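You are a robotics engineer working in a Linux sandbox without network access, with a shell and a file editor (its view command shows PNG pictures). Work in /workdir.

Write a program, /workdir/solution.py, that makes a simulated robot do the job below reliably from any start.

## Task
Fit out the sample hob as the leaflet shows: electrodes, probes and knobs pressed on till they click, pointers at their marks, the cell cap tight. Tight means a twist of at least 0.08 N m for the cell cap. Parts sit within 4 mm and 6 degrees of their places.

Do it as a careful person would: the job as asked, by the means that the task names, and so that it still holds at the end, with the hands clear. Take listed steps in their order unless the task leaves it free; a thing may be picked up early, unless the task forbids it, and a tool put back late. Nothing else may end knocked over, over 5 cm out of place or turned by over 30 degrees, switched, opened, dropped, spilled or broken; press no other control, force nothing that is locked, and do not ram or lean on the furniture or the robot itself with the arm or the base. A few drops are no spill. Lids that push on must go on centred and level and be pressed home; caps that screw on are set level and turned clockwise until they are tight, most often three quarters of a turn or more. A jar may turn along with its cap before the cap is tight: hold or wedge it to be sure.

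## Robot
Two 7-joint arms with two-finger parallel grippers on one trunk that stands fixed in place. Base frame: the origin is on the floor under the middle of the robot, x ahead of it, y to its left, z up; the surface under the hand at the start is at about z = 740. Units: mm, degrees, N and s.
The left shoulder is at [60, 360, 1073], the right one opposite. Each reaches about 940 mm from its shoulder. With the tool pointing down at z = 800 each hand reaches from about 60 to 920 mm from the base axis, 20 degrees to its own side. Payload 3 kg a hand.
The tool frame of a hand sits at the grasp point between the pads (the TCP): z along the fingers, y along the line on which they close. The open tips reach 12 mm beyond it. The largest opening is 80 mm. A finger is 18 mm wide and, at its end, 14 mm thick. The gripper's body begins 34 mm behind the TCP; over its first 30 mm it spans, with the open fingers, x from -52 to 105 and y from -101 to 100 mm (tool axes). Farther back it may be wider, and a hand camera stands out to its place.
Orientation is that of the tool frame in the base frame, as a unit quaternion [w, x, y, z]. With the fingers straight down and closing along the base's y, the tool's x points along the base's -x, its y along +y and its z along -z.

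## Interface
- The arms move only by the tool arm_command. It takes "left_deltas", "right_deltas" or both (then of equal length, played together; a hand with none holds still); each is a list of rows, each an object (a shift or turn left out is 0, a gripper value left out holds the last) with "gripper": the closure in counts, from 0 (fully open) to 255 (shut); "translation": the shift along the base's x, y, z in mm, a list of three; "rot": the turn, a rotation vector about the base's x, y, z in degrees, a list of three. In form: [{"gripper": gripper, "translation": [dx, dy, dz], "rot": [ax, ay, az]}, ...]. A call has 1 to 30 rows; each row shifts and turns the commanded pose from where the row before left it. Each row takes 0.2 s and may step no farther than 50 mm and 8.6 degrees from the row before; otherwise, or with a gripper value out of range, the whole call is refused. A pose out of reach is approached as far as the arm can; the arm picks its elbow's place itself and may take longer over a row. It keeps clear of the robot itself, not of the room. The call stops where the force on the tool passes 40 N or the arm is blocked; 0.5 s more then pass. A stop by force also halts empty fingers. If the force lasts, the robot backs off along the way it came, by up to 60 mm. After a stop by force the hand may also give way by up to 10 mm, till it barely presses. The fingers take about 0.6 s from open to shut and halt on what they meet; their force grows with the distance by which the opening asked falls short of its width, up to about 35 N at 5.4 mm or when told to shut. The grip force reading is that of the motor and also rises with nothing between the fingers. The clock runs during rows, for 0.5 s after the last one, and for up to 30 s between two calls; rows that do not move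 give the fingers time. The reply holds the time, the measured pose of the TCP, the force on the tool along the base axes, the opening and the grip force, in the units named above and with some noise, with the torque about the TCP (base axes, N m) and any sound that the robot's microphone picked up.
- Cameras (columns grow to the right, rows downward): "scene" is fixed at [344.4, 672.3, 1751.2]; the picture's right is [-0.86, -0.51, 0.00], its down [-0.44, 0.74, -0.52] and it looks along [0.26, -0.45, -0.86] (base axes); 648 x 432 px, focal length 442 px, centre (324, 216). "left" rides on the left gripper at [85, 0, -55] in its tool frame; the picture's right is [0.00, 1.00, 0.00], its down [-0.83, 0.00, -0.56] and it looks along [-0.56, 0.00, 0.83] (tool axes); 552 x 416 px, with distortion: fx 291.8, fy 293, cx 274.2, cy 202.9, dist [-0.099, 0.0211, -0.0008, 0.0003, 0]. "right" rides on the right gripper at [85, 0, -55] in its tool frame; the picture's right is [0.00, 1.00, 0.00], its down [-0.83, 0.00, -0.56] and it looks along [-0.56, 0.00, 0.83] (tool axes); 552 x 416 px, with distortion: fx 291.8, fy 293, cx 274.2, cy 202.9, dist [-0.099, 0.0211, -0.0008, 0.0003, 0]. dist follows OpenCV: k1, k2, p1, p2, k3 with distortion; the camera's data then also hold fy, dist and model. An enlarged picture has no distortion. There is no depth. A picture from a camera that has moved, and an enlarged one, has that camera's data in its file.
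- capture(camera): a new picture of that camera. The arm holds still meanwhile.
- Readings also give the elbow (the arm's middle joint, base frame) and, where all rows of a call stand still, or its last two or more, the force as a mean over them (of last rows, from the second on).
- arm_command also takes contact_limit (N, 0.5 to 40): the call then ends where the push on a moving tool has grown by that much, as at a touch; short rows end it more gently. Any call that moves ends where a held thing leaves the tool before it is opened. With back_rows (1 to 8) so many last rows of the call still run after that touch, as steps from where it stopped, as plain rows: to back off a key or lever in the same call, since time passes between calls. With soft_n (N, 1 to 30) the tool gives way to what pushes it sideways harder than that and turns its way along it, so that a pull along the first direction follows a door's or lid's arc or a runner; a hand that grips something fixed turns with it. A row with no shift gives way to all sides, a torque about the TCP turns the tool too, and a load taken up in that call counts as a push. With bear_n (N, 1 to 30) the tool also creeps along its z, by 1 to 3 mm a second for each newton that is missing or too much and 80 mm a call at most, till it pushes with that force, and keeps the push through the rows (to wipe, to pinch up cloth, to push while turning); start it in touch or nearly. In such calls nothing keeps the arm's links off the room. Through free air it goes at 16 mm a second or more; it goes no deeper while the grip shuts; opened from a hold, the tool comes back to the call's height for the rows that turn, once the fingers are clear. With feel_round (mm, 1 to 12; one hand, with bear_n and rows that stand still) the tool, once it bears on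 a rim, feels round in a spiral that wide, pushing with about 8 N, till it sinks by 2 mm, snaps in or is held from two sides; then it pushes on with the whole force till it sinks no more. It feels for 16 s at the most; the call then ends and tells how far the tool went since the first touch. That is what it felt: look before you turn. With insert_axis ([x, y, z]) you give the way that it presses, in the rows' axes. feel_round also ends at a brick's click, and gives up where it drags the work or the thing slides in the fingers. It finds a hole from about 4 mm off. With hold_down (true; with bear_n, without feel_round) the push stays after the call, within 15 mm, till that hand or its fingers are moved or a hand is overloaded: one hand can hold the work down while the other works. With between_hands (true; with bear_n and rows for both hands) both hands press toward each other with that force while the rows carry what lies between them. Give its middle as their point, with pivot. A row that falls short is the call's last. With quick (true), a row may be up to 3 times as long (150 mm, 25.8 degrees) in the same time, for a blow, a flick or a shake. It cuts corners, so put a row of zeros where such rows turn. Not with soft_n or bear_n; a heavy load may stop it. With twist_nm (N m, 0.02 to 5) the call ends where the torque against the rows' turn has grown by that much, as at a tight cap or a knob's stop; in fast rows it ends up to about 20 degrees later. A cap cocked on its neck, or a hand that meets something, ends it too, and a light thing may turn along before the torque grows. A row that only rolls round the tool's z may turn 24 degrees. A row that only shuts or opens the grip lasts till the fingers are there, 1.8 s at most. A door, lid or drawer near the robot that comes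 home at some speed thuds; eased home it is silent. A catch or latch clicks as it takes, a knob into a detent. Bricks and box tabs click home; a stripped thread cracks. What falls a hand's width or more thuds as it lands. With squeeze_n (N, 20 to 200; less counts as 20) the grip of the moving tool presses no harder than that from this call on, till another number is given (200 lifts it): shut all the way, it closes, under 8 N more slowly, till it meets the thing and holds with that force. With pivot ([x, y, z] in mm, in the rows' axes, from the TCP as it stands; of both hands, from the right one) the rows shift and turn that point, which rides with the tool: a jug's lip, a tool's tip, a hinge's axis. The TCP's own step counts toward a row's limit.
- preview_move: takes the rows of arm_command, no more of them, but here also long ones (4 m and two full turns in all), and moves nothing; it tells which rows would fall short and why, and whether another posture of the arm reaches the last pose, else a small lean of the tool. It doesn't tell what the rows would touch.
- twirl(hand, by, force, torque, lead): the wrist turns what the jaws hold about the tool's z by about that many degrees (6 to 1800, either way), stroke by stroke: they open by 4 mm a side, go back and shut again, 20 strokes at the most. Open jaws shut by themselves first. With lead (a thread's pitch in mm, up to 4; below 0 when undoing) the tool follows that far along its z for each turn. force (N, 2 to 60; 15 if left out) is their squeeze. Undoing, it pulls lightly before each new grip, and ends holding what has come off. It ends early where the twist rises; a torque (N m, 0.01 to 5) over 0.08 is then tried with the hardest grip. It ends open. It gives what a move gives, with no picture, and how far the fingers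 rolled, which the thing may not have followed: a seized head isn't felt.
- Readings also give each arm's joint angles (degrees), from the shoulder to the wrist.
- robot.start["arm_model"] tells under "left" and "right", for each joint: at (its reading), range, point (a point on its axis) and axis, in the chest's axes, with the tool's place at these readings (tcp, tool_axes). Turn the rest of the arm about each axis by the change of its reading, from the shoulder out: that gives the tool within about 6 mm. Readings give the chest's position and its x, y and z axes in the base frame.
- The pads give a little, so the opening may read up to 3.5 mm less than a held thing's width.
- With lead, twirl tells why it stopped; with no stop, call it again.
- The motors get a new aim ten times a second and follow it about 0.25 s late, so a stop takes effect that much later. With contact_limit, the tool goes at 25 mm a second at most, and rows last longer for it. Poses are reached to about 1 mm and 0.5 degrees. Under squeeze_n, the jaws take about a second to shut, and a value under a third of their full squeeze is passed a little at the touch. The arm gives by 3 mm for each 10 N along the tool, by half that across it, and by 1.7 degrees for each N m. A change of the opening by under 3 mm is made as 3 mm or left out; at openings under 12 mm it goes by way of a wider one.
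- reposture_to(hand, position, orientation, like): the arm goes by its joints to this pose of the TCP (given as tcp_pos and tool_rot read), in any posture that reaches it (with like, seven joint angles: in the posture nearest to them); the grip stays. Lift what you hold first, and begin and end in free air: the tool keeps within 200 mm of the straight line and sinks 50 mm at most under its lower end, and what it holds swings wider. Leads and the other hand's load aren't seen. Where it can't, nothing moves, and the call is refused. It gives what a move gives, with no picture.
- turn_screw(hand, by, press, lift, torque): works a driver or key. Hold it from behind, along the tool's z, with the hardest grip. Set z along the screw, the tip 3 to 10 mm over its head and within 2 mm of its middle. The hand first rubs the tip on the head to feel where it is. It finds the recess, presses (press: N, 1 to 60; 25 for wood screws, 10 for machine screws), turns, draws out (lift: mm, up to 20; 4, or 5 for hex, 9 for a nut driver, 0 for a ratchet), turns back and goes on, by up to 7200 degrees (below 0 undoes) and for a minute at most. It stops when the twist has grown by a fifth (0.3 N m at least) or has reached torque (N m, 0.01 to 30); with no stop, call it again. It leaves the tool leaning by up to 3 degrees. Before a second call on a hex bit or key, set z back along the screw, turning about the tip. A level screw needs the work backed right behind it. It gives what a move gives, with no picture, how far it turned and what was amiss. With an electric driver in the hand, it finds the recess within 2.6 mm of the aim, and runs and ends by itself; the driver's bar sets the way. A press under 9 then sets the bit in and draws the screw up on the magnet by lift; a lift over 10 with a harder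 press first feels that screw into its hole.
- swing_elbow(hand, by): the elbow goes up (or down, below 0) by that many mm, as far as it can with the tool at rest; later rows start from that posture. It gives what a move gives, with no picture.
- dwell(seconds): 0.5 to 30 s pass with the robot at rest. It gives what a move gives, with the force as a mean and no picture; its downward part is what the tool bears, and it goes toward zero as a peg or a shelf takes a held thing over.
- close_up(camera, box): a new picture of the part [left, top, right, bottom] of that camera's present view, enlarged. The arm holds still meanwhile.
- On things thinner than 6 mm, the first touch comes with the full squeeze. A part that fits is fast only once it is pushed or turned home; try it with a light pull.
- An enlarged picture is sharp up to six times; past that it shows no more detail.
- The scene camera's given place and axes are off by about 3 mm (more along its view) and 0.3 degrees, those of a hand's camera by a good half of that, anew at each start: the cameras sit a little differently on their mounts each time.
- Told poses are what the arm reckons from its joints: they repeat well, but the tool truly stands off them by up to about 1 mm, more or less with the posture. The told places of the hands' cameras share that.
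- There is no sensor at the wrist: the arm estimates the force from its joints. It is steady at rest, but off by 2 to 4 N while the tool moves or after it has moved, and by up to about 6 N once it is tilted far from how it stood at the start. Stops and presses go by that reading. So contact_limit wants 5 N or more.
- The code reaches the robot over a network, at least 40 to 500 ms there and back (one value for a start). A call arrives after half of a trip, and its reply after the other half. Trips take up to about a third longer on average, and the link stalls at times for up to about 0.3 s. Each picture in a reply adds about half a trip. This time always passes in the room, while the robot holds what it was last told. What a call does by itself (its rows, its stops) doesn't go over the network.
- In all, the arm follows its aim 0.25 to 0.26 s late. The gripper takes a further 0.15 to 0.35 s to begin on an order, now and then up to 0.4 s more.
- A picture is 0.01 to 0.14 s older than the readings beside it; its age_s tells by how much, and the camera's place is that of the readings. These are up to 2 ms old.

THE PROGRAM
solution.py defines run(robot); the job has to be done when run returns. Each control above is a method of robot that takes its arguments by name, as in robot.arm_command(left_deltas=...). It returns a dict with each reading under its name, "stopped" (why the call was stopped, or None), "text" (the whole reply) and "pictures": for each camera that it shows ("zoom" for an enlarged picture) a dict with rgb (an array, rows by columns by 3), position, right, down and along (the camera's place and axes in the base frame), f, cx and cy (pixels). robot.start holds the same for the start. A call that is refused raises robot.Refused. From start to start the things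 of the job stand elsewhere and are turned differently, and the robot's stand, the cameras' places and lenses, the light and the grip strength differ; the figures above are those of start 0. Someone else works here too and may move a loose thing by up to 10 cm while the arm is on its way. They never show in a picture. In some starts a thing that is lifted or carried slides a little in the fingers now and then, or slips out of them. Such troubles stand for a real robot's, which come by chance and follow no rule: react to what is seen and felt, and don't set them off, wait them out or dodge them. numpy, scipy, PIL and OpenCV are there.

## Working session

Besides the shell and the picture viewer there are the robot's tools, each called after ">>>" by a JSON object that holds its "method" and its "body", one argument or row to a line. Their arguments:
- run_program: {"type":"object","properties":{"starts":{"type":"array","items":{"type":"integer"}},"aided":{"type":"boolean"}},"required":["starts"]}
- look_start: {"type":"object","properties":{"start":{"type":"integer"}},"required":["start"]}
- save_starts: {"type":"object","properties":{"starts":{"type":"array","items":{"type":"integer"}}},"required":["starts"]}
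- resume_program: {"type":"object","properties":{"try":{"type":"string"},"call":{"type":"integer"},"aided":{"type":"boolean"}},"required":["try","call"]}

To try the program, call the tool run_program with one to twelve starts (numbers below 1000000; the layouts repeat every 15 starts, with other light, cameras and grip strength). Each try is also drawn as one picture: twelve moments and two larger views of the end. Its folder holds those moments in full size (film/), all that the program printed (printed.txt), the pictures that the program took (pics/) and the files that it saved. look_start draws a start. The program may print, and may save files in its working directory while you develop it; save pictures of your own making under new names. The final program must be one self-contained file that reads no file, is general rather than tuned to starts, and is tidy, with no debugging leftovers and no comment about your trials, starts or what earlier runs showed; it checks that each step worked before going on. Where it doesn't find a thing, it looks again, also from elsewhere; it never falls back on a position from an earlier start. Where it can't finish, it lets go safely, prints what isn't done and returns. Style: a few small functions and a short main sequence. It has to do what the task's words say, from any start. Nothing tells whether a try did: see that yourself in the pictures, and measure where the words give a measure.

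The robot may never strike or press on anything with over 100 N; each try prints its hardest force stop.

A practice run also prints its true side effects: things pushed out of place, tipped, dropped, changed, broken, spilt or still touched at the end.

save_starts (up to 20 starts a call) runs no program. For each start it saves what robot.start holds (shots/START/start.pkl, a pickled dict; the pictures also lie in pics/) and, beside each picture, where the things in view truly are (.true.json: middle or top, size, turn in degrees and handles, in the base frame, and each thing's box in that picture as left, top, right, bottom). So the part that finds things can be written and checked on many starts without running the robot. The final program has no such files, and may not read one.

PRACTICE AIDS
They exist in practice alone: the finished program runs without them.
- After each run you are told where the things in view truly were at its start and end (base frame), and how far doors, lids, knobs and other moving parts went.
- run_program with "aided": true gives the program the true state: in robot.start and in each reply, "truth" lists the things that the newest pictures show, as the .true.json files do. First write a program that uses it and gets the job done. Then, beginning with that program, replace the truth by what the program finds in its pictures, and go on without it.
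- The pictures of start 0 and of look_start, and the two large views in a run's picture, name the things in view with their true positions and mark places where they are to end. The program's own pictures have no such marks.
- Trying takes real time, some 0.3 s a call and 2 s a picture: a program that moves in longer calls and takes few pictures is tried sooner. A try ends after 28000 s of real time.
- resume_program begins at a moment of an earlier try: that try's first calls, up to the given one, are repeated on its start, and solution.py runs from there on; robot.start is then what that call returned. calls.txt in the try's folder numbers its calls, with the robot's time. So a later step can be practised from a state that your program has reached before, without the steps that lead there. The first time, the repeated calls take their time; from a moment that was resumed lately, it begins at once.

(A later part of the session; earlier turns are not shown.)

```bash
cd /workdir && cat src/c_arm.py src/d_bench.py
```

```text
# ------------------------------------------------------------------ the arms

TIP = 12.5
FULL_STRETCH = 717


def block(xs, ys, zs, step=10):
    """Points on the faces of a block."""
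    points = grid(*(np.linspace(a, b, 2 + int(abs(b - a) / step)) for a, b in (xs, ys, zs)))
    return points[((points == points.min(0)) | (points == points.max(0))).any(1)]


PAD = grid(span(9, 1), [0], np.arange(-5, TIP + .1, .5))
FINGER = np.vstack([block((-9, 9), (0, 14), (-5, TIP), 5), block((-10, 10), (10, 26), (-30, -20))])
PALM = np.vstack([block((-22, 22), (-103, 103), (-100, -32)), block((-55, -30), (-18, 18), (-82, -42)),
                  block((30, 114), (-14, 14), (-84, -46)), block((-45, 45), (-45, 45), (-150, -100), 30)])
WRIST = np.array([(x, y, -np.sqrt(60 ** 2 - x * x)) for x, y in grid(span(50, 25), span(130, 13))])


class Arm:
    def __init__(self, robot, side):
        self.robot, self.side, self.reply = robot, side, robot.start
        self.sign = 1 if side == "left" else -1
        self.shoulder = np.array([60, 360 * self.sign, 1073])
        self.mount, self.mat, self.load, self.clicked = np.zeros(6), None, None, False

    def reading(self, name):
        return np.array(self.reply[f"{self.side}_{name}"], float)

    @property
    def pose(self):
        axes = Rotation.from_quat(np.roll(self.reading("tool_rot"), -1)).as_matrix()
        return self.unwound(pose_from(self.reading("tcp_pos"), axes))

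    @property
    def opening(self):
        return float(self.reading("opening"))

    def wrist_turn(self, pose):
        """How far the last joint stands from the middle of its range in that pose."""
        return wrap(pose[3] - bearing(pose[:3] - self.shoulder) + 45 * self.sign)

    def unwound(self, pose):
        yaw = self.wrist_turn(pose) + bearing(pose[:3] - self.shoulder) - 45 * self.sign
        return np.r_[pose[:3], yaw, pose[4:]]

    def wrist(self, pose):
        """The middle of the wrist in that pose, and the axis that it bends about."""
        along = axes_of(pose)[:, 2]
        across = np.cross(along, pose[:3] - self.shoulder)
        across /= np.linalg.norm(across)
        return pose[:3] - 207 * along - 88 * np.cross(across, along), across

    def stretch(self, pose):
        return np.linalg.norm(self.wrist(pose)[0] - self.shoulder)

    def reaches(self, pose):
        """Whether the arm gets to a pose with its elbow up and its wrist within its ranges."""
        way, stretch = self.wrist(pose)[0] - self.shoulder, self.stretch(pose)
        if stretch > FULL_STRETCH or abs(self.wrist_turn(pose)) > 148:
            return False
        forearm = angle_between(way, [0, 0, 1]) + np.degrees(np.arccos(stretch / 786 + 60.6 / stretch))
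        outwards, sideways, _ = np.r_[pose[4:], 0] @ spun(bearing(way))
        return forearm + outwards < 197 and abs(sideways) < 32

    def points(self, pose, opening):
        """Points on the outside of the fingers, the hand and the wrist."""
        finger = FINGER + [0, opening / 2, 0]
        hand = np.vstack([PALM, finger, finger * [1, -1, 1]]) @ axes_of(pose).T + pose[:3]
        middle, across = self.wrist(pose)
        return np.vstack([hand, middle + WRIST @ [np.cross(across, [0, 0, 1]), across, [0, 0, 1]]])

    def holds(self, width=None):
        """Whether the pads press on something, and on something of that width if it is given."""
        fits = width is None or width - 9 < self.opening < width + 3
        return fits and self.opening > 1 and self.reading("gripper_force") > 4

    def ask(self, control, **arguments):
        try:
            return getattr(self.robot, control)(**arguments)
        except self.robot.Refused as refusal:
            raise Setback(f"{control} was refused: {refusal}") from None

    def play(self, rows, **guard):
        """Plays rows.  Returns whether a touch ended them."""
        self.reply = self.ask("arm_command", **{f"{self.side}_deltas": rows}, **guard)
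        self.clicked |= "snap" in self.reply["text"]
        stopped = self.reply["stopped"]
        if stopped and "as much as was asked" not in stopped and "feel_round" not in guard:
            raise Setback(stopped)
        return bool(stopped)

    def go(self, *poses, step=45, rest=0, opening=None, **guard):
        """Moves from the measured pose through the poses.  Returns whether a touch ended that."""
        path = [self.pose]
        for pose, stride in zip(map(self.unwound, poses), np.broadcast_to(step, len(poses))):
            change = pose - path[-1]
            count = max(np.linalg.norm(change[:3]) / stride, np.linalg.norm(change[3:]) / 7)
            path += list(np.linspace(path[-1], pose, int(np.ceil(count - .01)) + 1)[1:])
        path += [path[-1]] * rest
        for first in range(0, len(path) - 1, 30):
            leg = path[first:first + 31]
            rows = [{"translation": (b - a)[:3].tolist(),
                     "rot": Rotation.from_matrix(axes_of(b) @ axes_of(a).T).as_rotvec(True).tolist()}
                    for a, b in zip(leg, leg[1:])]
            if opening is not None:
                rows[0]["gripper"] = round(255 * (1 - opening / 80))
            if self.play(rows, **guard):
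                return True
        if "out of reach" in self.reply["text"] and np.linalg.norm(self.pose - path[-1]) > 5:
            raise Setback("a pose was out of reach")
        return False

    def rise(self, by, step=15):
        self.play([{"translation": [0, 0, step]}] * round(by / step))

    def lower(self, *poses, step):
        """Moves through the poses, but only as far as a touch."""
        return self.go(*poses, step=step, contact_limit=6 if self.stretch(poses[-1]) < 708 else 10)

    def feel_in(self):
        """Feels round for the hole that a held pin stands next to.  Returns False if it slid off."""
        before = self.pose
        self.play([{}] * 2, bear_n=12, feel_round=3, insert_axis=[0, 0, -1])
        note("FELT", self.pose - before, self.reading("wrist_force"), (self.reply["stopped"] or "")[-70:-45])
        return near(self.pose, [before], 5)

    def grip(self, opening):
        self.play([{"gripper": round(255 * (1 - opening / 80))}])

    def untwist(self):
        """Brings the elbow back over the arm where the shoulder has wound up."""
        joints = self.reading("joint angles")
        if max(abs(joints[0]) - 30, abs(joints[2])) > 65:
            note("UNTWIST", joints)
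            self.go(np.r_[self.pose[:2], 1020, self.pose[3:]])
            with suppress(Setback):
                self.reply = self.ask(
                    "reposture_to", hand=self.side, position=self.reading("tcp_pos").tolist(),
                    orientation=self.reading("tool_rot").tolist(),
                    like=[0, abs(joints[1]), 0, joints[3], 0, *joints[5:]])

    def look(self, points=None):
        """A picture of the hand's camera; with points, an enlarged one that holds them."""
        if points is None:
            picture = self.ask("capture", camera=self.side)["pictures"][self.side]
        else:
            picture = self.ask("close_up", camera=self.side, box=self.box_round(points))["pictures"]["zoom"]
        view = View(picture, self.pose, self.opening, self.mount, self.mat)
        self.mat = view.mat
        return view

    def box_round(self, points):
        camera, pose = self.robot.start["pictures"][self.side], self.pose
        size = np.array(camera["rgb"].shape[1::-1])
        q = ((points - pose[:3]) @ axes_of(pose) - CAMERA_AT) @ CAMERA_AXES.T
        uv = q[:, :2] / np.maximum(q[:, 2:], 20) * camera["f"] + [camera["cx"], camera["cy"]]
        half = size / 2 * np.clip((np.ptp(uv, axis=0) / size).max(), .2, .999)
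        middle = np.clip((uv.min(0) + uv.max(0)) / 2, half + .1, size - half - .1)
        return np.r_[middle - half, middle + half].tolist()


def camera_pose(point, distance, heading, tilt, spin):
    """The pose from which the hand's camera has point in its middle."""
    return pose_at(point, heading, tilt, spin, CAMERA_AT + distance * CAMERA_AXES[2])


# ------------------------------------------------------------------ the bench

TABLE, HOB_HEIGHT = 740, 58


@dataclass
class Hold:
    """How a shape is gripped: at radius from its axis and between the heights low and high,
    across width, with the hand's heading turned by turn from the way to that spot.  The jaws
    open by gap more for taking it and by release for leaving it; they close to squeeze.  From
    drop above its seat downwards, it is on its guide.  A push of click makes it snap in."""
    radius: float
    low: float
    high: float
    width: float
    turn: float = 0
    tilts: tuple = (0,)
    gap: float = 12
    release: float = 9
    squeeze: float = 0
    drop: float = 4.5
    click: float = 0


STEEP = (0, 10, 15, 20, 25, 30, 35, 40, 45)
HOLDS = {
    PROBE: Hold(0, 22, 36, 11, tilts=STEEP[:5], drop=12, click=18),
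    ELECTRODE: Hold(0, 22, 36, 11, tilts=STEEP[:5], drop=6, click=20),
    CENTRE_CAP: Hold(0, 3, 15, 28, tilts=STEEP, drop=7),
    PAN: Hold(68.6, 4.5, 14, 3, turn=90, gap=16, release=11, drop=7),
    CROWN: Hold(0, 19.7, 26, 66, tilts=STEEP, gap=14, release=12),
    RING: Hold(39.5, 5.3, 13, 11, turn=90, release=6),
    SUPPORT: Hold(54, 44, 58, 6, turn=180, tilts=STEEP, gap=20, release=14, drop=7),
    CELL: Hold(0, 39.5, 48, 14),
    CELL_CAP: Hold(0, 9, 26, 32, tilts=STEEP),
    SEAL: Hold(0, .8, 6, 44, gap=14, release=8, squeeze=36, drop=15),
    KNOB: Hold(0, 5, 21, 36, drop=8, click=28),
}


@dataclass(eq=False)
class Thing:
    shape: Shape
    place: np.ndarray
    axes: np.ndarray = field(default_factory=lambda: np.eye(3))

    @property
    def middle(self):
        return self.place + self.axes[:, 2] * self.shape.height / 2

    def bands(self):
        """Its upward faces as rows of x, y, inner radius, outer radius and height."""
        shape, (x, y, z) = self.shape, self.place
        if shape.slender:
            return [(x, y, 0, shape.radius, z + shape.height)]
        faces = zip(shape.profile, np.roll(shape.profile, -1, 0))
        rows = [(x, y, b[0], a[0], z + max(a[1], b[1])) for a, b in faces if b[0] < a[0]]
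        for (radius, height), turn in product(shape.marks, range(0, 360, shape.period or 360)):
            rows.append((*(self.place + self.axes @ polar(radius, turn))[:2], 0, 4, z + height))
        return rows

    def outline(self, margin=0):
        """Rings of points round its foot and its top."""
        top = max([self.shape.height] + [z for _, z in self.shape.marks])
        return self.place + self.shape.rings([0, top], margin) @ self.axes.T


@dataclass(eq=False)
class Part(Thing):
    """A loose thing.  Its seat lies at offset from a fixture; slot is its place in the rack.
    It is lost as long as it isn't known to stand upright at its place."""
    _: KW_ONLY
    arm: Arm
    fixture: Thing
    offset: np.ndarray = None
    seat_yaw: float = 0
    slot: np.ndarray = None
    lost: bool = False
    seated: bool = False

    @property
    def seat(self):
        return Thing(self.shape, self.fixture.place + self.offset, spun(self.seat_yaw))

    def sits(self):
        """Whether it stands level in its seat, and turned the right way."""
        seat, period = self.seat, self.shape.period
        turn = wrap(bearing(self.axes[:, 0]) - self.seat_yaw, period) if period else 0
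        x, y, z = self.place - seat.place
        down = abs(z) < max(2.5, self.shape.radius / 15)
        return down and np.hypot(x, y) < 3.5 and tilt_of(self.axes) < 4 and abs(turn) < 4

    def __str__(self):
        return f"{self.arm.side} hand's {self.shape.name}"


@dataclass
class Block:
    """A level block; middle lies on its top."""
    middle: np.ndarray
    yaw: float
    half: tuple

    def point(self, x, y, z=0):
        return self.middle + spun(self.yaw) @ [x, y, z]

    def covers(self, points, margin):
        local = (points[:, :2] - self.middle[:2]) @ spun(self.yaw)[:2, :2]
        return (abs(local) < np.add(self.half, margin)).all(1)

    def hides(self, points, eye):
        """The share of some points that can't be seen past it."""
        return np.mean([(self.covers(ray, 0) & (ray[:, 2] < self.middle[2] - 2)).any()
                        for ray in np.linspace(points, eye, 60, axis=1)])


@dataclass
class Bench:
    """What is known of the work place."""
    arms: list
    hob: Block = None
    rack: Block = None
    things: list = field(default_factory=list)
    setbacks: int = 0

    @property
    def table(self):
        return self.hob.middle[2] - HOB_HEIGHT

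    def other(self, arm):
        return self.arms[arm is self.arms[0]]

    def parts(self, *shapes):
        return [thing for thing in self.things if thing.shape in (shapes or HOLDS)]

    def floor(self, points):
        """The spots on the table or on the hob under some points."""
        return np.c_[points[:, :2], self.table + HOB_HEIGHT * self.hob.covers(points, 0)]

    def relief(self, *without):
        """A function that gives the height of what stands within a margin of some points."""
        x, y, inner, outer, top = np.array(
            [band for thing in self.things if thing not in without for band in thing.bands()]).T

        def heights(points, margin):
            away = np.hypot(points[:, :1] - x, points[:, 1:2] - y)
            tops = np.where((away > inner - margin) & (away < outer + margin), top, self.table).max(1)
            for solid in (self.hob, self.rack):
                tops = np.maximum(tops, solid.middle[2] * solid.covers(points, margin))
            return tops
        return heights

    def slots_for(self, part):
        """The free places in the rack that take a part, its own first."""
        rods = self.parts(PROBE, ELECTRODE)
        slots = [part.slot] + [rod.slot for rod in rods if rod.seated and part in rods]
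        return slots if part.shape.slender else []

    def spare_place(self, part):
        """A free patch nearby, on the table or on the hob, where a part can be stood aside.
        Slender parts go by a corner of the hob, where the other hand has room to lean far over."""
        sign, relief = part.arm.sign, self.relief(part)
        if part.shape.slender:
            return self.hob.point(-96, 185 * sign)
        places = grid(np.arange(590, 790, 10), 100 + sign * np.arange(240, 500, 10), [self.table])
        if part.shape.small:
            places = np.vstack([places, self.hob.point(-10, 0), self.hob.point(-75, 165 * sign)])
        crowding = sum(relief(places, part.shape.radius + room) > places[:, 2] for room in (5, 20, 35, 55, 80))
        return places[np.argmin(300 * crowding + np.linalg.norm(places - part.place, axis=1))]


# ------------------------------------------------------------------ planning

def pose_cost(arm, pose, opening, relief):
    """How awkward a pose is: infinite out of reach or where the hand would touch something."""
    if not arm.reaches(pose):
        return np.inf
    cost, points = 1.5 * max(0, arm.stretch(pose) - 695), arm.points(pose, opening)
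    points = points[points[:, 2] < TABLE + 125]
    for margin, price in ((10, 3), (5, 8), (3, 15), (2, 15), (1, 40), (0, np.inf)):
        points = points[points[:, 2] < relief(points, margin) + .3]
        if not len(points):
            break
        cost += price
    return cost


@dataclass
class Plan:
    cost: float = np.inf
    pose: np.ndarray = None
    opening: float = 0


class Load:
    """A part in the hand, with its place and axes in the tool's frame."""

    def __init__(self, arm, part, pose):
        self.arm, self.part = arm, part
        self.set(part, pose)

    def set(self, thing, pose):
        tool = axes_of(pose)
        self.place, self.axes = (thing.place - pose[:3]) @ tool, tool.T @ thing.axes

    def at(self, pose):
        tool = axes_of(pose)
        return Thing(self.part.shape, pose[:3] + tool @ self.place, tool @ self.axes)

    def square_up(self):
        """Notes that the pads have drawn the part's axis into their middle plane."""
        up, along = self.axes[:, 2], -self.place @ self.axes[:, 2]
        turn = Rotation.align_vectors(up * [1, 0, 1], up)[0].as_matrix()
        self.place, self.axes = (self.place + along * (up - turn @ up)) * [1, 0, 1], turn @ self.axes

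    def pose_for(self, place, axes):
        tool = axes @ self.axes.T
        return self.arm.unwound(pose_from(place - tool @ self.place, tool))


def plan_release(load, goal, turns, relief, coming_from):
    """The handiest of the poses in which the load stands at goal, turned by one of the turns."""
    arm, hold = load.arm, HOLDS[goal.shape]
    opening, best = hold.width + hold.release, Plan()
    for yaw in turns:
        pose = load.pose_for(goal.middle + spun(yaw) @ (goal.place - goal.middle), spun(yaw) @ goal.axes)
        cost = pose_cost(arm, raised(pose, 4), opening, relief) + abs(pose[3] - coming_from[3]) / 60
        if cost < best.cost:
            best = Plan(cost, pose, opening)
    return best


def pinch(point, heading, tilt, spin, height, short):
    """The pose in which the pads reach down to point, and so much of their height has its
    middle that far short of point."""
    pad = PAD @ axes_of(pose_at((0, 0, 0), 0, tilt, spin)).T
    lowest = pad[:, 2].min()
    lead = pad[pad[:, 2] < lowest + height, 0].mean() + short
    return pose_at(point - polar(lead, heading, lowest), heading, tilt, spin)


def grasps(part, tilt, spin, short):
    """The poses all round a part in which the pads grip it."""
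    hold = HOLDS[part.shape]
    for direction in range(0, 360, 90 if part.shape is SUPPORT else 15):
        point = part.place + polar(hold.radius, direction, hold.low)
        pose = pinch(point, direction + hold.turn, tilt, spin, hold.high - hold.low, short)
        yield part.arm.unwound(tipped(pose, part.axes, part.place))


def plan_grip(bench, part, goal, without=()):
    """The handiest grasp for taking a part to goal."""
    arm, hold, best = part.arm, HOLDS[part.shape], Plan()
    relief = bench.relief(part, *without)
    if tilt_of(part.axes) > 55:
        return best
    for short, gap, tilt, spin in product((0, 3, 6), (hold.gap, 5), hold.tilts, (180, 0)):
        price = 6 * short + 20 * (gap < hold.gap) + (tilt / 3 if spin else tilt)
        if price > best.cost or short and hold.radius:
            continue
        opening = hold.width + gap
        plans = [Plan(price + pose_cost(arm, pose, opening, relief) + abs(pose[3] - arm.pose[3]) / 60,
                      pose, opening) for pose in grasps(part, tilt, spin, short)]
        for plan in sorted(plans, key=lambda plan: plan.cost)[:None if part.shape.period else 1]:
            if plan.cost < best.cost:
                load = Load(arm, part, plan.pose)
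                plan.cost += plan_release(load, goal, part.shape.turns(15), relief, plan.pose).cost
                best = min(best, plan, key=lambda plan: plan.cost)
    return best


def plan_rescue(bench, arm, part):
    """The grasp across a fallen part from which a hand can turn it farthest towards upright."""
    relief, best = bench.relief(part), Plan()
    up, outline = part.axes[:, 2], part.outline()
    point = part.place + .6 * part.shape.height * up
    depths = np.array([1, .6]) * min(part.shape.radius - 1.2, 9)
    for short, depth, tilt, spin, heading in product(
            (0, 4, -4, 7, -7), depths, range(45, -1, -5), (0, 180), range(0, 360, 10)):
        pose = arm.unwound(pinch(point - [0, 0, depth], heading, tilt, spin, 2 * depth, short))
        camera_side, across, along = axes_of(pose).T
        short_of_upright = angle_between(-along, up) - (45 if camera_side @ up > 0 else 25)
        cost = (max(0, short_of_upright) + 1.5 * abs(angle_between(across, up) - 90) +
                4 * abs(short) + 15 * (depth < depths[0]))
        if cost < best.cost:
            opening = 2 * abs((outline - point) @ across).max() + 9
            plan = Plan(cost + pose_cost(arm, pose, opening, relief) / 5, pose, opening)
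            best = min(best, plan, key=lambda plan: plan.cost)
    return best


def headroom(bench, arm, pose, margin):
    """How far the hand and its load stand above what lies within margin of them."""
    points, without = np.vstack([arm.points(pose, opening) for opening in (20, 80)]), []
    if arm.load:
        held, without = arm.load.at(pose), [arm.load.part]
        discs = [held.outline(-share * held.shape.radius) for share in (0, .3, .7, 1)]
        points = np.vstack([points, *discs])
    return (points[:, 2] - bench.relief(*without)(points, margin)).min()


def travel(bench, arm, pose, **options):
    """Takes the hand up, over everything in between, and down to pose."""
    start, pose = arm.pose, arm.unwound(pose)
    level = max(p[2] + 18 - headroom(bench, arm, p, 18) for p in np.linspace(start, pose, 24))
    arm.go(raised(start, max(0, level - start[2])), raised(pose, max(0, level - pose[2])), pose,
           **options)


def look_from(bench, arm, pose, points=None):
    """Takes the open hand to a pose, or higher where that is tight, and takes a picture."""
    if bench.hob:
        travel(bench, arm, raised(pose, max(0, 20 - headroom(bench, arm, pose, 18))), rest=2, opening=80)
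    else:
        arm.go(pose, rest=2, opening=80)
    return arm.look(points)


def park(bench, arm):
    home = np.r_[620, 100 + 460 * arm.sign, 980, arm.pose[3], 0, 0]
    home[3] += np.clip(arm.wrist_turn(home), -120, 120) - arm.wrist_turn(home)
    travel(bench, arm, home) if bench.hob else arm.go(home)


def call_up(bench, arm):
    """Takes the other arm out of this one's way."""
    other = bench.other(arm)
    if other.pose[2] < 970 or abs(other.pose[1] - 100) < 380:
        park(bench, other)
    arm.untwist()
```

```bash
cd /workdir && cat src/e_find.py src/f_job.py
```

```text
# ------------------------------------------------------------------ finding things

def overview(bench, arm, x, y, height=470):
    """A picture straight down on (x, y) from high above."""
    call_up(bench, arm)
    pose = camera_pose((x, y, TABLE), height, 0, 34, 180)
    pose[3] = arm.unwound(pose)[3]
    pose[3] += np.clip(arm.wrist_turn(pose), -145, 145) - arm.wrist_turn(pose)
    return look_from(bench, arm, pose)


def find_hob(view):
    """The hob, from the dark floors of its two burners."""
    turn = np.arange(0, 360, 20)
    pattern = polar(29, turn), np.vstack([polar(48, turn), polar(60, turn)])
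    places = grid(np.arange(500, 1000, 4), np.arange(-350, 550, 4), [TABLE + HOB_HEIGHT + 4])
    scores = match_colour(view, "dark", pattern, places)
    first, _ = peak(scores, places, 12)
    second, score = peak(scores * (abs(np.linalg.norm(places - first, axis=1) - 244) < 15), places, 12)
    if score < .4:
        raise Setback("can't see the hob")
    yaw = wrap(bearing(first - second) + 90, 180)
    return Block((first + second) / 2 - polar(35, yaw, 4), yaw, (125, 215))


def find_rack(view, hob):
    """The rack, a light strip on the mat."""
    places = grid(np.arange(500, 1000, 4), np.arange(-350, 550, 4), [TABLE + 4])
    places = places[~hob.covers(places, 15)]
    strip = grid([-15, 15], span(120, 20), [0])
    sides, ends = grid([-26, 26], span(120, 20), [0]), grid(span(14, 2), [-130, 130], [0])
    found = []
    for yaw in hob.yaw + span(20, 2.5):
        turned = [points @ spun(yaw).T for points in (strip, np.vstack([sides, ends]))]
        found.append((*peak(match_colour(view, "light", turned, places), places, 15), yaw))
    scores = np.array([score for _, score, _ in found])
    if scores.max() < .6:
        raise Setback("can't see the rack")
    yaw = peak(scores, np.array([[yaw] for *_, yaw in found]), 8)[0][0]
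    return Block(found[scores.argmax()][0], yaw, (20, 125))


def search(bench, part, view, within):
    """Looks in an overview for a part that stands upright on the table, that near to its place."""
    shape = part.shape
    places = grid(np.arange(500, 1000, 4), np.arange(-620, 820, 4), [bench.table])
    places = places[np.linalg.norm((places - view.eye)[:, :2], axis=1) < 420]
    places = places[~bench.hob.covers(places, .6 * shape.radius)]
    for twin in set(bench.parts(shape)) - {part}:
        places = places[np.linalg.norm(places - twin.place, axis=1) > shape.radius]
    scores = match_colour(view, shape.colour, colour_pattern(shape), places)
    place, score = peak(scores * (np.linalg.norm(places - part.place, axis=1) < within), places, 12)
    if score > (.6 if shape is SUPPORT else .77):
        part.place, part.axes, part.lost = place, spun(part.seat_yaw), False
        with suppress(Setback):
            part.axes = marked_axes(view, shape, place)


def look_round(bench, part):
    """Looks whether the loose parts round a lost one still stand where they stood."""
    view = overview(bench, part.arm, *np.clip(part.place[:2] - [30, 0], (620, -290), (790, 490)))
    for other in bench.parts():
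        if not other.lost and other.slot is None and other.place[2] < bench.table + 5:
            search(bench, other, view, 130)


def sightings(bench, part):
    """Places where a lost part may lie: where it was, then what overviews from all round suggest."""
    shape, arm, tried = part.shape, part.arm, [part.middle]
    yield tried[0]
    nearest = np.clip(part.place[:2] - [30, 0], (600, -330), (790, 530))
    for x, y in [nearest, *product((620, 790), 100 + arm.sign * np.array([180, 420, -60]))]:
        view, found = overview(bench, arm, x, y, 380), []
        for thing in bench.things:
            if thing is not part:
                view.blot(view.clear, thing.outline(1), .3)
        tint = cv2.dilate(view.colour(list(shape.stripes)[-1]), np.ones((25, 25)))
        for corner in grid(np.arange(max(520, x - 210), x + 210, 60), np.arange(y - 270, y + 270, 60)):
            spots = bench.floor(corner + grid(np.arange(0, 60, 3), np.arange(0, 60, 3)))
            if shape.bore > 10 or view.sample(tint, spots).any():
                found.append(best_of(match_pose([view], shape, spots, 22.5, 2), 1)[0])
        for _, *pose in best_of(found, 4):
            middle = Thing(shape, *pose).middle
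            if not near(middle, tried):
                tried.append(middle)
                yield middle


def vantage(arm, point, distance, tilt, spin):
    """A pose within reach from which the hand's camera sees point."""
    heading = bearing(point - arm.shoulder)
    pose = camera_pose(point, distance, heading, tilt, -arm.sign * spin)
    while arm.stretch(pose) > FULL_STRETCH:
        pose = shifted(pose, polar(-10, heading))
    return pose


def examine(bench, part, middle):
    """Looks at a place from two sides, and fits the part there in whatever way it may lie."""
    shape, arm = part.shape, part.arm
    spot, reach = bench.floor(middle[None])[0], max(shape.radius, shape.height / 2) + 28
    points = spot + [0, 0, 15] + reach * np.vstack([np.eye(3)[:2], -np.eye(3)[:2]])
    views = [look_from(bench, arm, vantage(arm, points.mean(0), 170 + reach, tilt, spin), points)
             for tilt, spin in ((25, 180), (15, 90))]
    return fit_anyhow(views, shape, spot), views[0]


def fit_anyhow(views, shape, spot):
    """The best fit of a shape at or above a spot, among those that show its colours."""
    spots = spot + grid(span(12.5, 2.5), span(12.5, 2.5), np.arange(0, 37, 4))
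    guesses = sorted(match_pose(views, shape, spots, 15, 1.5), key=lambda guess: tilt_of(guess[2]))
    fits = [fit_shape(views, shape, [place] * 2, axes, (3, 3, 3, 8, .01), 3)
            for _, alike in groupby(guesses, lambda guess: round(tilt_of(guess[2])))
            for _, place, axes in best_of(alike, 3)]
    stripes = stripes_in(views, shape)
    for fit in fits:
        shown = [view.sample(image, fit.place + points @ fit.axes.T) for view, image, points in stripes]
        fit.quality *= np.concatenate(shown).mean() > .5
    return max(fits, key=lambda fit: fit.quality)


def track_down(bench, part):
    """Finds a lost part, and how it lies."""
    shape = part.shape
    own = [place for place in (part.seat.place, part.slot) if place is not None]
    taken = [thing.place for thing in bench.things if thing is not part and not near(thing.place, own)]
    for middle in sightings(bench, part):
        fit, view = examine(bench, part, middle)
        note("EXAM", part, middle, fit.place, tilt_of(fit.axes), fit.quality)
        if fit.quality > .44 and not near(Thing(shape, fit.place, fit.axes).middle, taken):
            break
    else:
        raise Setback(f"can't find the {part}")
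    part.place, part.axes = fit.place, fit.axes
    rest = bench.floor(fit.place[None])[0]
    if part.slot is not None and np.linalg.norm(part.slot - fit.place) < 7:
        rest = part.slot
    rests = rest is part.slot or abs(rest[2] - fit.place[2]) < 3
    if rests and tilt_of(fit.axes) < 5 and not near(fit.place, own[:1]):
        part.place, part.axes, part.lost = rest, np.eye(3), False
    if tilt_of(part.axes) < 55:
        part.axes = marked_axes(view, shape, part.place, part.axes)


def measure(view, shape, guess, reach):
    """Fits a shape that stands upright at the height of guess and within reach of it."""
    step = max(.6, reach / 8)
    places = guess + grid(span(reach, step), span(reach, step), [0])
    place, _ = peak(match_edges(view, shape, places, .6 * step), places, 2.5 * step)
    return fit_shape([view], shape, [place], np.eye(3), (3, 3, 0, 0, .01), 1 + step)


def calibrate(bench, arm, burner, fittings):
    """Measures the hob's height by touch, and the burner and the camera's mount from three
    sides; then the fittings in the front row."""
    hob, heading = bench.hob, bearing(burner.place - arm.shoulder)
    call_up(bench, arm)
    views = []
    for spin, tilt in ((180, 22), (90, 20), (0, 15)):
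        pose = camera_pose(burner.place + [0, 0, 12], 190, heading, tilt, -arm.sign * spin)
        views.append(look_from(bench, arm, pose, burner.outline(14)))
    spot = pose_at(hob.point(-35, 122 * arm.sign, TIP), heading)
    travel(bench, arm, raised(spot, 15), opening=30)
    if not arm.go(raised(spot, -12), step=3, contact_limit=6):
        raise Setback("didn't feel the hob's top")
    hob.middle[2] = burner.place[2] = arm.pose[2] - TIP
    guesses = [measure(view, BURNER, burner.place, 12).place for view in views]
    fit = fit_shape(views, BURNER, guesses, np.eye(3), (5, 5, 0, 0, 0, 1.5, 1.5, 2, .15, .15, .15))
    if fit.quality < .45:
        raise Setback("can't measure the burner")
    burner.place, arm.mount = fit.place, fit.mount
    middle = np.mean([fitting.place for fitting in fittings], 0)
    points = np.vstack([fitting.outline(20) for fitting in fittings])
    view = look_from(bench, arm, camera_pose(middle, 190, 0, 0, 0), points)
    for fitting in fittings:
        fit = measure(view, fitting.shape, np.r_[fitting.place[:2], hob.middle[2]], 8)
        if fit.quality < .4:
            raise Setback(f"can't measure the {fitting.shape.name}")
        fitting.place = fit.place
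    return views[0]


def copper_first(view, places):
    """The indices of places, those that show the most copper first."""
    around = np.vstack([polar(4.3, np.arange(0, 360, 30), z) for z in (0, -4)])
    return np.argsort(-view.sample(view.colour("copper"), places[:, None] + around).mean(1))


def list_burner_parts(hob, arm, burner, shaft):
    """The parts of one side that start on the table, with their seats."""
    def part(shape, fixture, height, yaw=0):
        return Part(shape, hob.point(-60, 380 * arm.sign), arm=arm, fixture=fixture,
                    offset=[0, 0, height], seat_yaw=hob.yaw + yaw, lost=True)

    pan, crown = part(PAN, burner, 0), part(CROWN, burner, 5)
    return [pan, crown, part(CENTRE_CAP, burner, 22), part(RING, crown, 19), part(SUPPORT, pan, 0, 45),
            part(SEAL, shaft, 0), part(KNOB, shaft, 7)]


def survey(bench):
    """Finds the hob, its fittings and all the parts."""
    left, right = arms = bench.arms
    x = 660 + (0, 40, -40)[bench.setbacks % 3]
    bench.hob, bench.things = None, []
    wide = {right: overview(bench, right, x, -290), left: overview(bench, left, x, 490)}
    middle = overview(bench, left, x, 100)
    hob = find_hob(middle)
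    rack = find_rack(middle, hob)
    bench.hob, bench.rack = hob, rack
    neck = Thing(NECK, hob.point(-90, 0))
    cell = Part(CELL, rack.point(0, 0), arm=left, fixture=neck, offset=[0, 0, -26], slot=rack.point(0, 0))
    loose = [Part(CELL_CAP, hob.point(160, 240), arm=left, fixture=neck, offset=[0, 0, 7], lost=True)]
    bench.things += [neck, cell, Thing(CELL_HOLDER, cell.slot)]
    bench.things += [Thing(ROD_HOLDER, rack.point(0, y)) for y in (-95, -50, 50, 95)]
    fittings = {}
    for arm in arms:
        burner = Thing(BURNER, hob.point(35, 122 * arm.sign))
        shaft = Thing(SHAFT, hob.point(-90, 75 * arm.sign))
        fittings[arm] = burner, [shaft, neck] if arm is left else [shaft]
        slots = np.array([rack.point(0, y * arm.sign, 2) for y in (50, 95)])
        slots = slots[copper_first(middle, slots + [0, 0, 34])]
        bench.things += [burner, shaft] + [Part(shape, slot, arm=arm, fixture=burner, slot=slot)
                                           for shape, slot in zip((PROBE, ELECTRODE), slots)]
        loose += list_burner_parts(hob, arm, burner, shaft)
    for part in loose:
        for view in (wide[part.arm], middle):
            if part.lost:
                search(bench, part, view, 350)
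        bench.things.append(part)
    for arm in reversed(arms):
        view = calibrate(bench, arm, *fittings[arm])
        offsets = polar(np.array([-21.5, 21.5]), hob.yaw, 2)
        offsets = offsets[copper_first(view, fittings[arm][0].place + offsets + [0, 0, 9])]
        for rod, offset in zip([rod for rod in bench.parts(PROBE, ELECTRODE) if rod.arm is arm], offsets):
            rod.offset = offset
    for part in loose:
        if part.lost:
            track_down(bench, part)


# ------------------------------------------------------------------ handling a part

def locate(part, view):
    """Measures a part that stands upright near its known place."""
    shape, guesses, part.lost = part.shape, [part.place], True
    if not shape.slender:
        places = part.place + grid(span(20, 2), span(20, 2), [0])
        place, score = peak(match_colour(view, shape.colour, colour_pattern(shape), places), places, 10)
        if score < .5:
            raise Setback(f"the {part} isn't where it was")
        guesses.append(place)
    fit = max((measure(view, shape, guess, 7) for guess in guesses), key=lambda fit: fit.quality)
    note("LOC", part, fit.place - part.place, fit.quality)
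    if fit.quality < .35:
        raise Setback(f"can't measure the {part}")
    if part.slot is not None and np.linalg.norm(fit.place - part.slot) < 10:
        part.slot = fit.place
    part.place, part.axes, part.lost = fit.place, marked_axes(view, shape, fit.place), False


def backed_off(pose):
    return shifted(pose, -75 * axes_of(pose)[:, 2])


def approach(bench, part, goal):
    """Takes the open hand to a part and measures it.  Returns the plan for gripping it."""
    arm = part.arm
    call_up(bench, arm)
    if part.lost:
        track_down(bench, part)
    plan = plan_grip(bench, part, goal)
    for _ in range(3):
        if part.lost or plan.pose is None:
            break
        before, pose = part.place, backed_off(plan.pose)
        if bench.hob.hides(part.outline(), pose[:3] + axes_of(pose) @ CAMERA_AT) > .15:
            pose = vantage(arm, part.middle, 160 + part.shape.radius, 30, 180)
        locate(part, look_from(bench, arm, pose, part.outline(16)))
        plan = plan_grip(bench, part, goal)
        if np.linalg.norm(part.place - before) < 10:
            break
    return plan


def pick_up(bench, arm, part, plan):
    hold, pose = HOLDS[part.shape], plan.pose
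    if pose is None:
        raise Setback(f"no room or reach for gripping the {part}")
    note("PLAN", part, part.place, plan.cost, pose, plan.opening, arm.side)
    lift = part.outline()[:, 2].max() + 8 - arm.points(pose, plan.opening)[:, 2].min()
    travel(bench, arm, raised(pose, max(0, lift)), opening=plan.opening)
    arm.lower(pose, step=10)
    upright, part.lost = tilt_of(part.axes) < 55, True
    if arm.pose[2] > pose[2] + 2.5:
        raise Setback(f"the fingers met something above the {part}")
    arm.grip(hold.squeeze)
    if not arm.holds(hold.width if upright else None):
        raise Setback(f"the fingers didn't close on the {part}")
    arm.load, arm.clicked = Load(arm, part, arm.pose), False
    if not hold.radius and arm.holds(hold.width):
        arm.load.square_up()
    if upright:
        measure_load(arm)
    arm.rise(20, 10)


def fetch(bench, part, goal):
    """Picks a part up for taking it to goal.  One that has fallen over is first stood up."""
    for _ in range(5):
        plan = approach(bench, part, goal)
        if plan.pose is not None or not part.shape.small:
            return pick_up(bench, part.arm, part, plan)
        arm = bench.other(part.arm)
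        if not part.shape.slender or (plan := plan_rescue(bench, arm, part)).cost > 12:
            arm, plan = part.arm, plan_rescue(bench, part.arm, part)
        call_up(bench, arm)
        pick_up(bench, arm, part, plan)
        stand_aside(bench, arm)
    raise Setback(f"can't stand the {part} up")


def measure_load(arm):
    """Measures how the part has slid and swung between the pads; slender ones go by touch."""
    pose, held = arm.pose, arm.load.at(arm.pose)
    shape, tool = held.shape, axes_of(pose)
    if shape.slender:
        return
    view, soft = arm.look(held.outline(12)), shape is SEAL
    squash = tool @ np.diag([1.018, .955, 1] if soft else [1, 1, 1]) @ tool.T
    pads, slides, guesses = pose[:3] + 8 * tool[:, 2], grid(span(8, 1), [0], span(8, 1)) @ tool.T, []
    for swing in span(24, 2 if shape.radius > 40 else 4):
        turn = rotation(swing * tool[:, 1])
        places, axes = pads + turn @ (held.place - pads) + slides, squash @ turn @ held.axes
        scores = match_edges(view, shape, places, .7, axes)
        scores *= 1 - np.hypot(np.linalg.norm(slides, axis=1) / 50, swing / 150)
        guesses.append((scores.max(), places[scores.argmax()], axes))
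    _, place, axes = best_of(guesses, 1)[0]
    fit = fit_shape([view], shape, [place], axes, (1.5, 1.5, 1.5, 2, .02 if soft else .01), 2)
    fit.axes = Rotation.from_matrix(np.linalg.solve(squash, fit.axes)).as_matrix()
    # Blur and squash make a thing look a little bigger, and so nearer, than it is.
    sight = (view.eye - fit.place) / np.linalg.norm(view.eye - fit.place)
    fit.place -= sight * np.clip((fit.place - held.place) @ sight, *((-3, 3) if soft else (0, 1)))
    note("HELD", arm.load.part, (fit.place - held.place) @ tool, Rotation.from_matrix(fit.axes @ held.axes.T).as_rotvec(True) @ tool, fit.quality, "open", arm.opening, arm.reading("gripper_force"))
    if fit.quality > .45:
        if shape is KNOB:
            with suppress(Setback):
                fit.axes = marked_axes(view, shape, fit.place, fit.axes)
        arm.load.set(fit, pose)


def lower_into(arm, pose, entry, drop):
    """Lowers the load to pose, slowly past the mouth of its seat.  Returns whether it went in."""
    shape = arm.load.part.shape
    arm.go(raised(pose, entry + 6), step=10)
    beyond = 10 if shape.slender else min(2, HOLDS[shape].low - 1)
    arm.lower(raised(pose, entry + 2), raised(pose, entry - 6), raised(pose, -beyond), step=(2, 1.5, 3))
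    note("DOWN", arm.load.part, arm.pose[2] - pose[2], "entry", entry, arm.pose - pose, arm.reading("wrist_force"))
    if shape.slender and arm.pose[2] > pose[2] + drop and not arm.feel_in():
        return False
    return arm.clicked or arm.pose[2] < pose[2] + drop


def press_home(arm, force):
    """Presses straight down on the part in the hand till it clicks.  Returns whether it did."""
    for extra in (0, 3, 6):
        with suppress(Setback):
            arm.go(raised(arm.pose, -30), step=1, contact_limit=force + extra)
        note("PRESS", arm.pose, arm.reading("wrist_force"), arm.clicked)
        if not arm.holds():
            raise Setback(f"the {arm.load.part} left the fingers")
        if arm.clicked or arm.load.part.shape.slender and not arm.feel_in():
            break
    return arm.clicked


def set_down(bench, arm, goal, drop, click=0):
    """Lowers the part in the hand to within drop of goal and, with click, presses it home.
    Tries around goal where it doesn't go in."""
    load, relief = arm.load, bench.relief(arm.load.part)
    for offset in [np.zeros(3)] * 2 + list(polar(1.3, np.array([0, 180, 90, 270]))):
        plan = plan_release(load, goal, goal.shape.turns(5), relief, arm.pose)
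        if plan.pose is None:
            break
        entry, axes = max(10, -headroom(bench, arm, plan.pose, 1)), load.at(plan.pose).axes
        travel(bench, arm, raised(plan.pose, entry + 14), rest=2)
        measure_load(arm)
        pose = load.pose_for(goal.place + axes_of(plan.pose) @ offset * [1, 1, 0], axes)
        free = pose_cost(arm, raised(pose, 4), arm.opening, relief) < np.inf
        if free and lower_into(arm, pose, entry, drop) and (not click or press_home(arm, click)):
            return
    raise Setback(f"the {load.part} doesn't go in")


def let_go(arm, goal):
    part, hold = arm.load.part, HOLDS[goal.shape]
    opening = max(arm.opening, hold.width) + hold.release
    arm.load, part.place, part.axes, part.lost = None, goal.place, goal.axes, tilt_of(goal.axes) > 12
    with suppress(Setback):
        arm.grip(opening)
    if arm.opening < opening - 2:
        arm.rise(1, 1)
        arm.grip(opening)
    arm.rise(30)


def check_seat(bench, part):
    """Looks whether a part sits in its seat; where that is in doubt, from two more sides."""
    shape, seat, arm = part.shape, part.seat, part.arm
    view = look_from(bench, arm, backed_off(raised(arm.pose, -30)), seat.outline(10))
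    level = measure(view, shape, seat.place, 3)
    fit = fit_shape([view], shape, [level.place], np.eye(3), (2, 2, 2, 2, .01))
    note("SEAT", part, level.place - seat.place, level.quality, fit.place - seat.place, tilt_of(fit.axes), fit.quality, 0)
    with suppress(Setback):
        part.place, part.axes = fit.place, marked_axes(view, shape, fit.place, fit.axes)
        if fit.quality > .48 and part.sits():
            part.place, part.axes = level.place, seat.axes
            return
    part.place, part.axes, part.lost = seat.place, seat.axes, True
    track_down(bench, part)
    if not part.sits():
        raise Setback(f"the {part} doesn't sit right")


def stand_aside(bench, arm):
    """Puts the part in the hand back in the rack, or on a free patch: as upright as the hand
    can turn it; a slender one that can't be stood is laid with its top towards the other arm."""
    load, part = arm.load, arm.load.part
    for slot in bench.slots_for(part):
        try:
            set_down(bench, arm, Thing(part.shape, slot), 4)
            part.slot = slot
            return let_go(arm, Thing(part.shape, slot))
        except Setback:
            if not (arm.load and arm.holds()):
                raise
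    place, relief, axes = bench.spare_place(part), bench.relief(part), load.at(arm.pose).axes
    ways = [(tilt, range(0, 360, 15)) for tilt in range(0, 181, 5)]
    if part.shape.slender:
        turns = bearing(bench.other(part.arm).shoulder - place) - bearing(axes[:, 2]) + span(16, 8)
        ways = ways[:part.shape is CELL] + [(90, turns)] + ways[18::-1]
    for tilt, turns in ways:
        goal = Thing(part.shape, place, leaning(tilt - tilt_of(axes), bearing(axes[:, 2])) @ axes)
        goal.place = 2 * place - [*goal.middle[:2], goal.outline()[:, 2].min()]
        plan = plan_release(load, goal, turns, relief, arm.pose)
        if plan.cost < 70:
            note("ASIDE", part, place, tilt_of(axes), "->", tilt, plan.cost, plan.pose)
            goal = load.at(plan.pose)
            travel(bench, arm, raised(plan.pose, 20))
            arm.lower(raised(plan.pose, -2), step=3)
            return let_go(arm, goal)
    raise Setback(f"no room for standing the {part} aside")


def free_hand(bench, arm):
    """After a setback, stands the part in the hand aside, or notes where it fell, and lifts the hand."""
    with suppress(Setback):
        arm.play([{}] * 3)
    with suppress(Setback):
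        if arm.load and arm.holds():
            arm.rise(15)
            return stand_aside(bench, arm)
    with suppress(Setback):
        if arm.load and arm.holds():
            arm.lower(raised(arm.pose, bench.table - arm.load.at(arm.pose).place[2]), step=5)
    if arm.load:
        part, held, arm.load = arm.load.part, arm.load.at(arm.pose), None
        part.place, part.axes, part.lost = bench.floor(held.place[None])[0], np.eye(3), True
        note("FELL", part, held.place)
    with suppress(Setback):
        arm.grip(min(80, arm.opening + 12))
    with suppress(Setback):
        arm.rise(45 if arm.pose[2] < 950 else 15)


# ------------------------------------------------------------------ the job

def make_room(bench, part):
    """Where a part is hemmed in, stands the neighbour aside that is most in the way."""
    cost = 0 if part.lost else plan_grip(bench, part, part.seat).cost
    neighbours = [other for other in bench.parts() if other is not part and other.slot is None and
                  not other.seated and near(other.place, [part.place], 70 + other.shape.radius)]
    if cost > 40 and neighbours:
        costs = [plan_grip(bench, part, part.seat, [other]).cost for other in neighbours]
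        note("ROOM", part, cost, [str(other) for other in neighbours], costs)
        if min(costs) < cost - 20:
            other = neighbours[np.argmin(costs)]
            fetch(bench, other, other)
            stand_aside(bench, other.arm)


def fit_part(bench, part):
    if part.lost:
        look_round(bench, part)
    make_room(bench, part)
    fetch(bench, part, part.seat)
    set_down(bench, part.arm, part.seat, HOLDS[part.shape].drop, HOLDS[part.shape].click)
    let_go(part.arm, part.seat)
    if not part.shape.slender:
        check_seat(bench, part)
    part.seated = part.shape is not CELL_CAP


def push_strokes(bench, cap, cell, way, length):
    """The two ends of the handiest stroke in which the foot of the held cell pushes the cap."""
    arm, relief = cell.arm, bench.relief(cap, cell)
    strokes = [[pose_at(cap.place + way * along + [2, 0, z], heading, tilt, 180, arm.load.place)
                for along in (-28, length - 23)]
               for z, heading, tilt in product((8, 11), (10, 0, -10), range(12, 40, 2))]
    costs = [sum(pose_cost(arm, pose, 14, relief) for pose in stroke) for stroke in strokes]
    note("PUSH", cap.place, min(costs), strokes[np.argmin(costs)][0])
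    if np.isinf(min(costs)):
        raise Setback("can't get behind the cell cap")
    return strokes[np.argmin(costs)]


def push_into_reach(bench, cap, cell):
    """Where the hand can't get at the cap behind the hob, pushes it out along the hob's
    back with the foot of the cell, and stands the cell back in the rack."""
    arm, goal = cell.arm, bench.hob.point(163, 360, -HOB_HEIGHT)

    def awkward():
        x, y, _ = (cap.place - goal) @ spun(bench.hob.yaw)
        return x > -50 and y < -12

    if cap.lost:
        track_down(bench, cap)
    if not awkward():
        return
    fetch(bench, cell, Thing(CELL, cell.slot))
    travel(bench, arm, pose_at(cap.place + [0, -20, 75], 0, 28, 180, arm.load.place), rest=2)
    for _ in range(12):
        locate(cap, arm.look(cap.outline(20)))
        if not awkward():
            break
        way = (goal - cap.place) * [1, 1, 0]
        way, length = way / np.linalg.norm(way), min(32, np.linalg.norm(way))
        start, end = push_strokes(bench, cap, cell, way, length)
        if arm.pose[2] > start[2] + 20:
            travel(bench, arm, raised(start, 35))
            arm.go(start, step=10, contact_limit=10)
        else:
            arm.go(start, step=10, rest=1)
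        arm.go(end, shifted(end, -6 * way), step=6, rest=2)
        cap.place = cap.place + way * length
    arm.rise(60)
    stand_aside(bench, arm)


def screw_on(bench, cap):
    """Turns the cap, which sits on its neck, till it is tight and has sunk by its thread."""
    arm, pose = cap.arm, pose_at(cap.place + [0, 0, 14 + TIP])
    travel(bench, arm, raised(pose, 25), opening=48)
    arm.lower(pose, step=10)
    arm.grip(0)
    arm.reply = arm.ask("twirl", hand=arm.side, by=1440, force=20, torque=.15, lead=2)
    note("TWIRL", arm.pose, arm.reply["stopped"])
    if "torque asked" not in (arm.reply["stopped"] or ""):
        raise Setback("the cell cap isn't tight yet")
    arm.rise(30)
    cap.offset = [0, 0, 2.5]
    check_seat(bench, cap)
    cap.seated = True


def persist(bench, job, *parts):
    """Does a job, starting over after each setback."""
    for tries_left in reversed(range(5)):
        try:
            return job(bench, *parts)
        except (Setback, ValueError) as trouble:
            print(f"Setback: {trouble}.")
            note("SETBACK", *parts, trouble)
            bench.setbacks += 1
            for arm in bench.arms:
                free_hand(bench, arm)
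            if not tries_left:
                raise Setback(trouble) from None


def run(robot):
    bench = Bench([Arm(robot, "left"), Arm(robot, "right")])
    with suppress(Setback):
        persist(bench, survey)
        persist(bench, push_into_reach, *bench.parts(CELL_CAP), *bench.parts(CELL))
        for shapes in LEAFLET:
            for part in sorted(bench.parts(*shapes), key=lambda part: (part.arm.pose[2] > 970, part.arm.side)):
                persist(bench, fit_part, part)
                if part.shape is CELL_CAP:
                    persist(bench, screw_on, part)
    for arm in bench.arms:
        with suppress(Setback):
            park(bench, arm)
    undone = [str(part) for part in bench.parts() if not part.seated] if bench.hob else ["everything"]
    print("Not done: " + ", ".join(undone) + "." if undone else "The hob is fitted out.")
```

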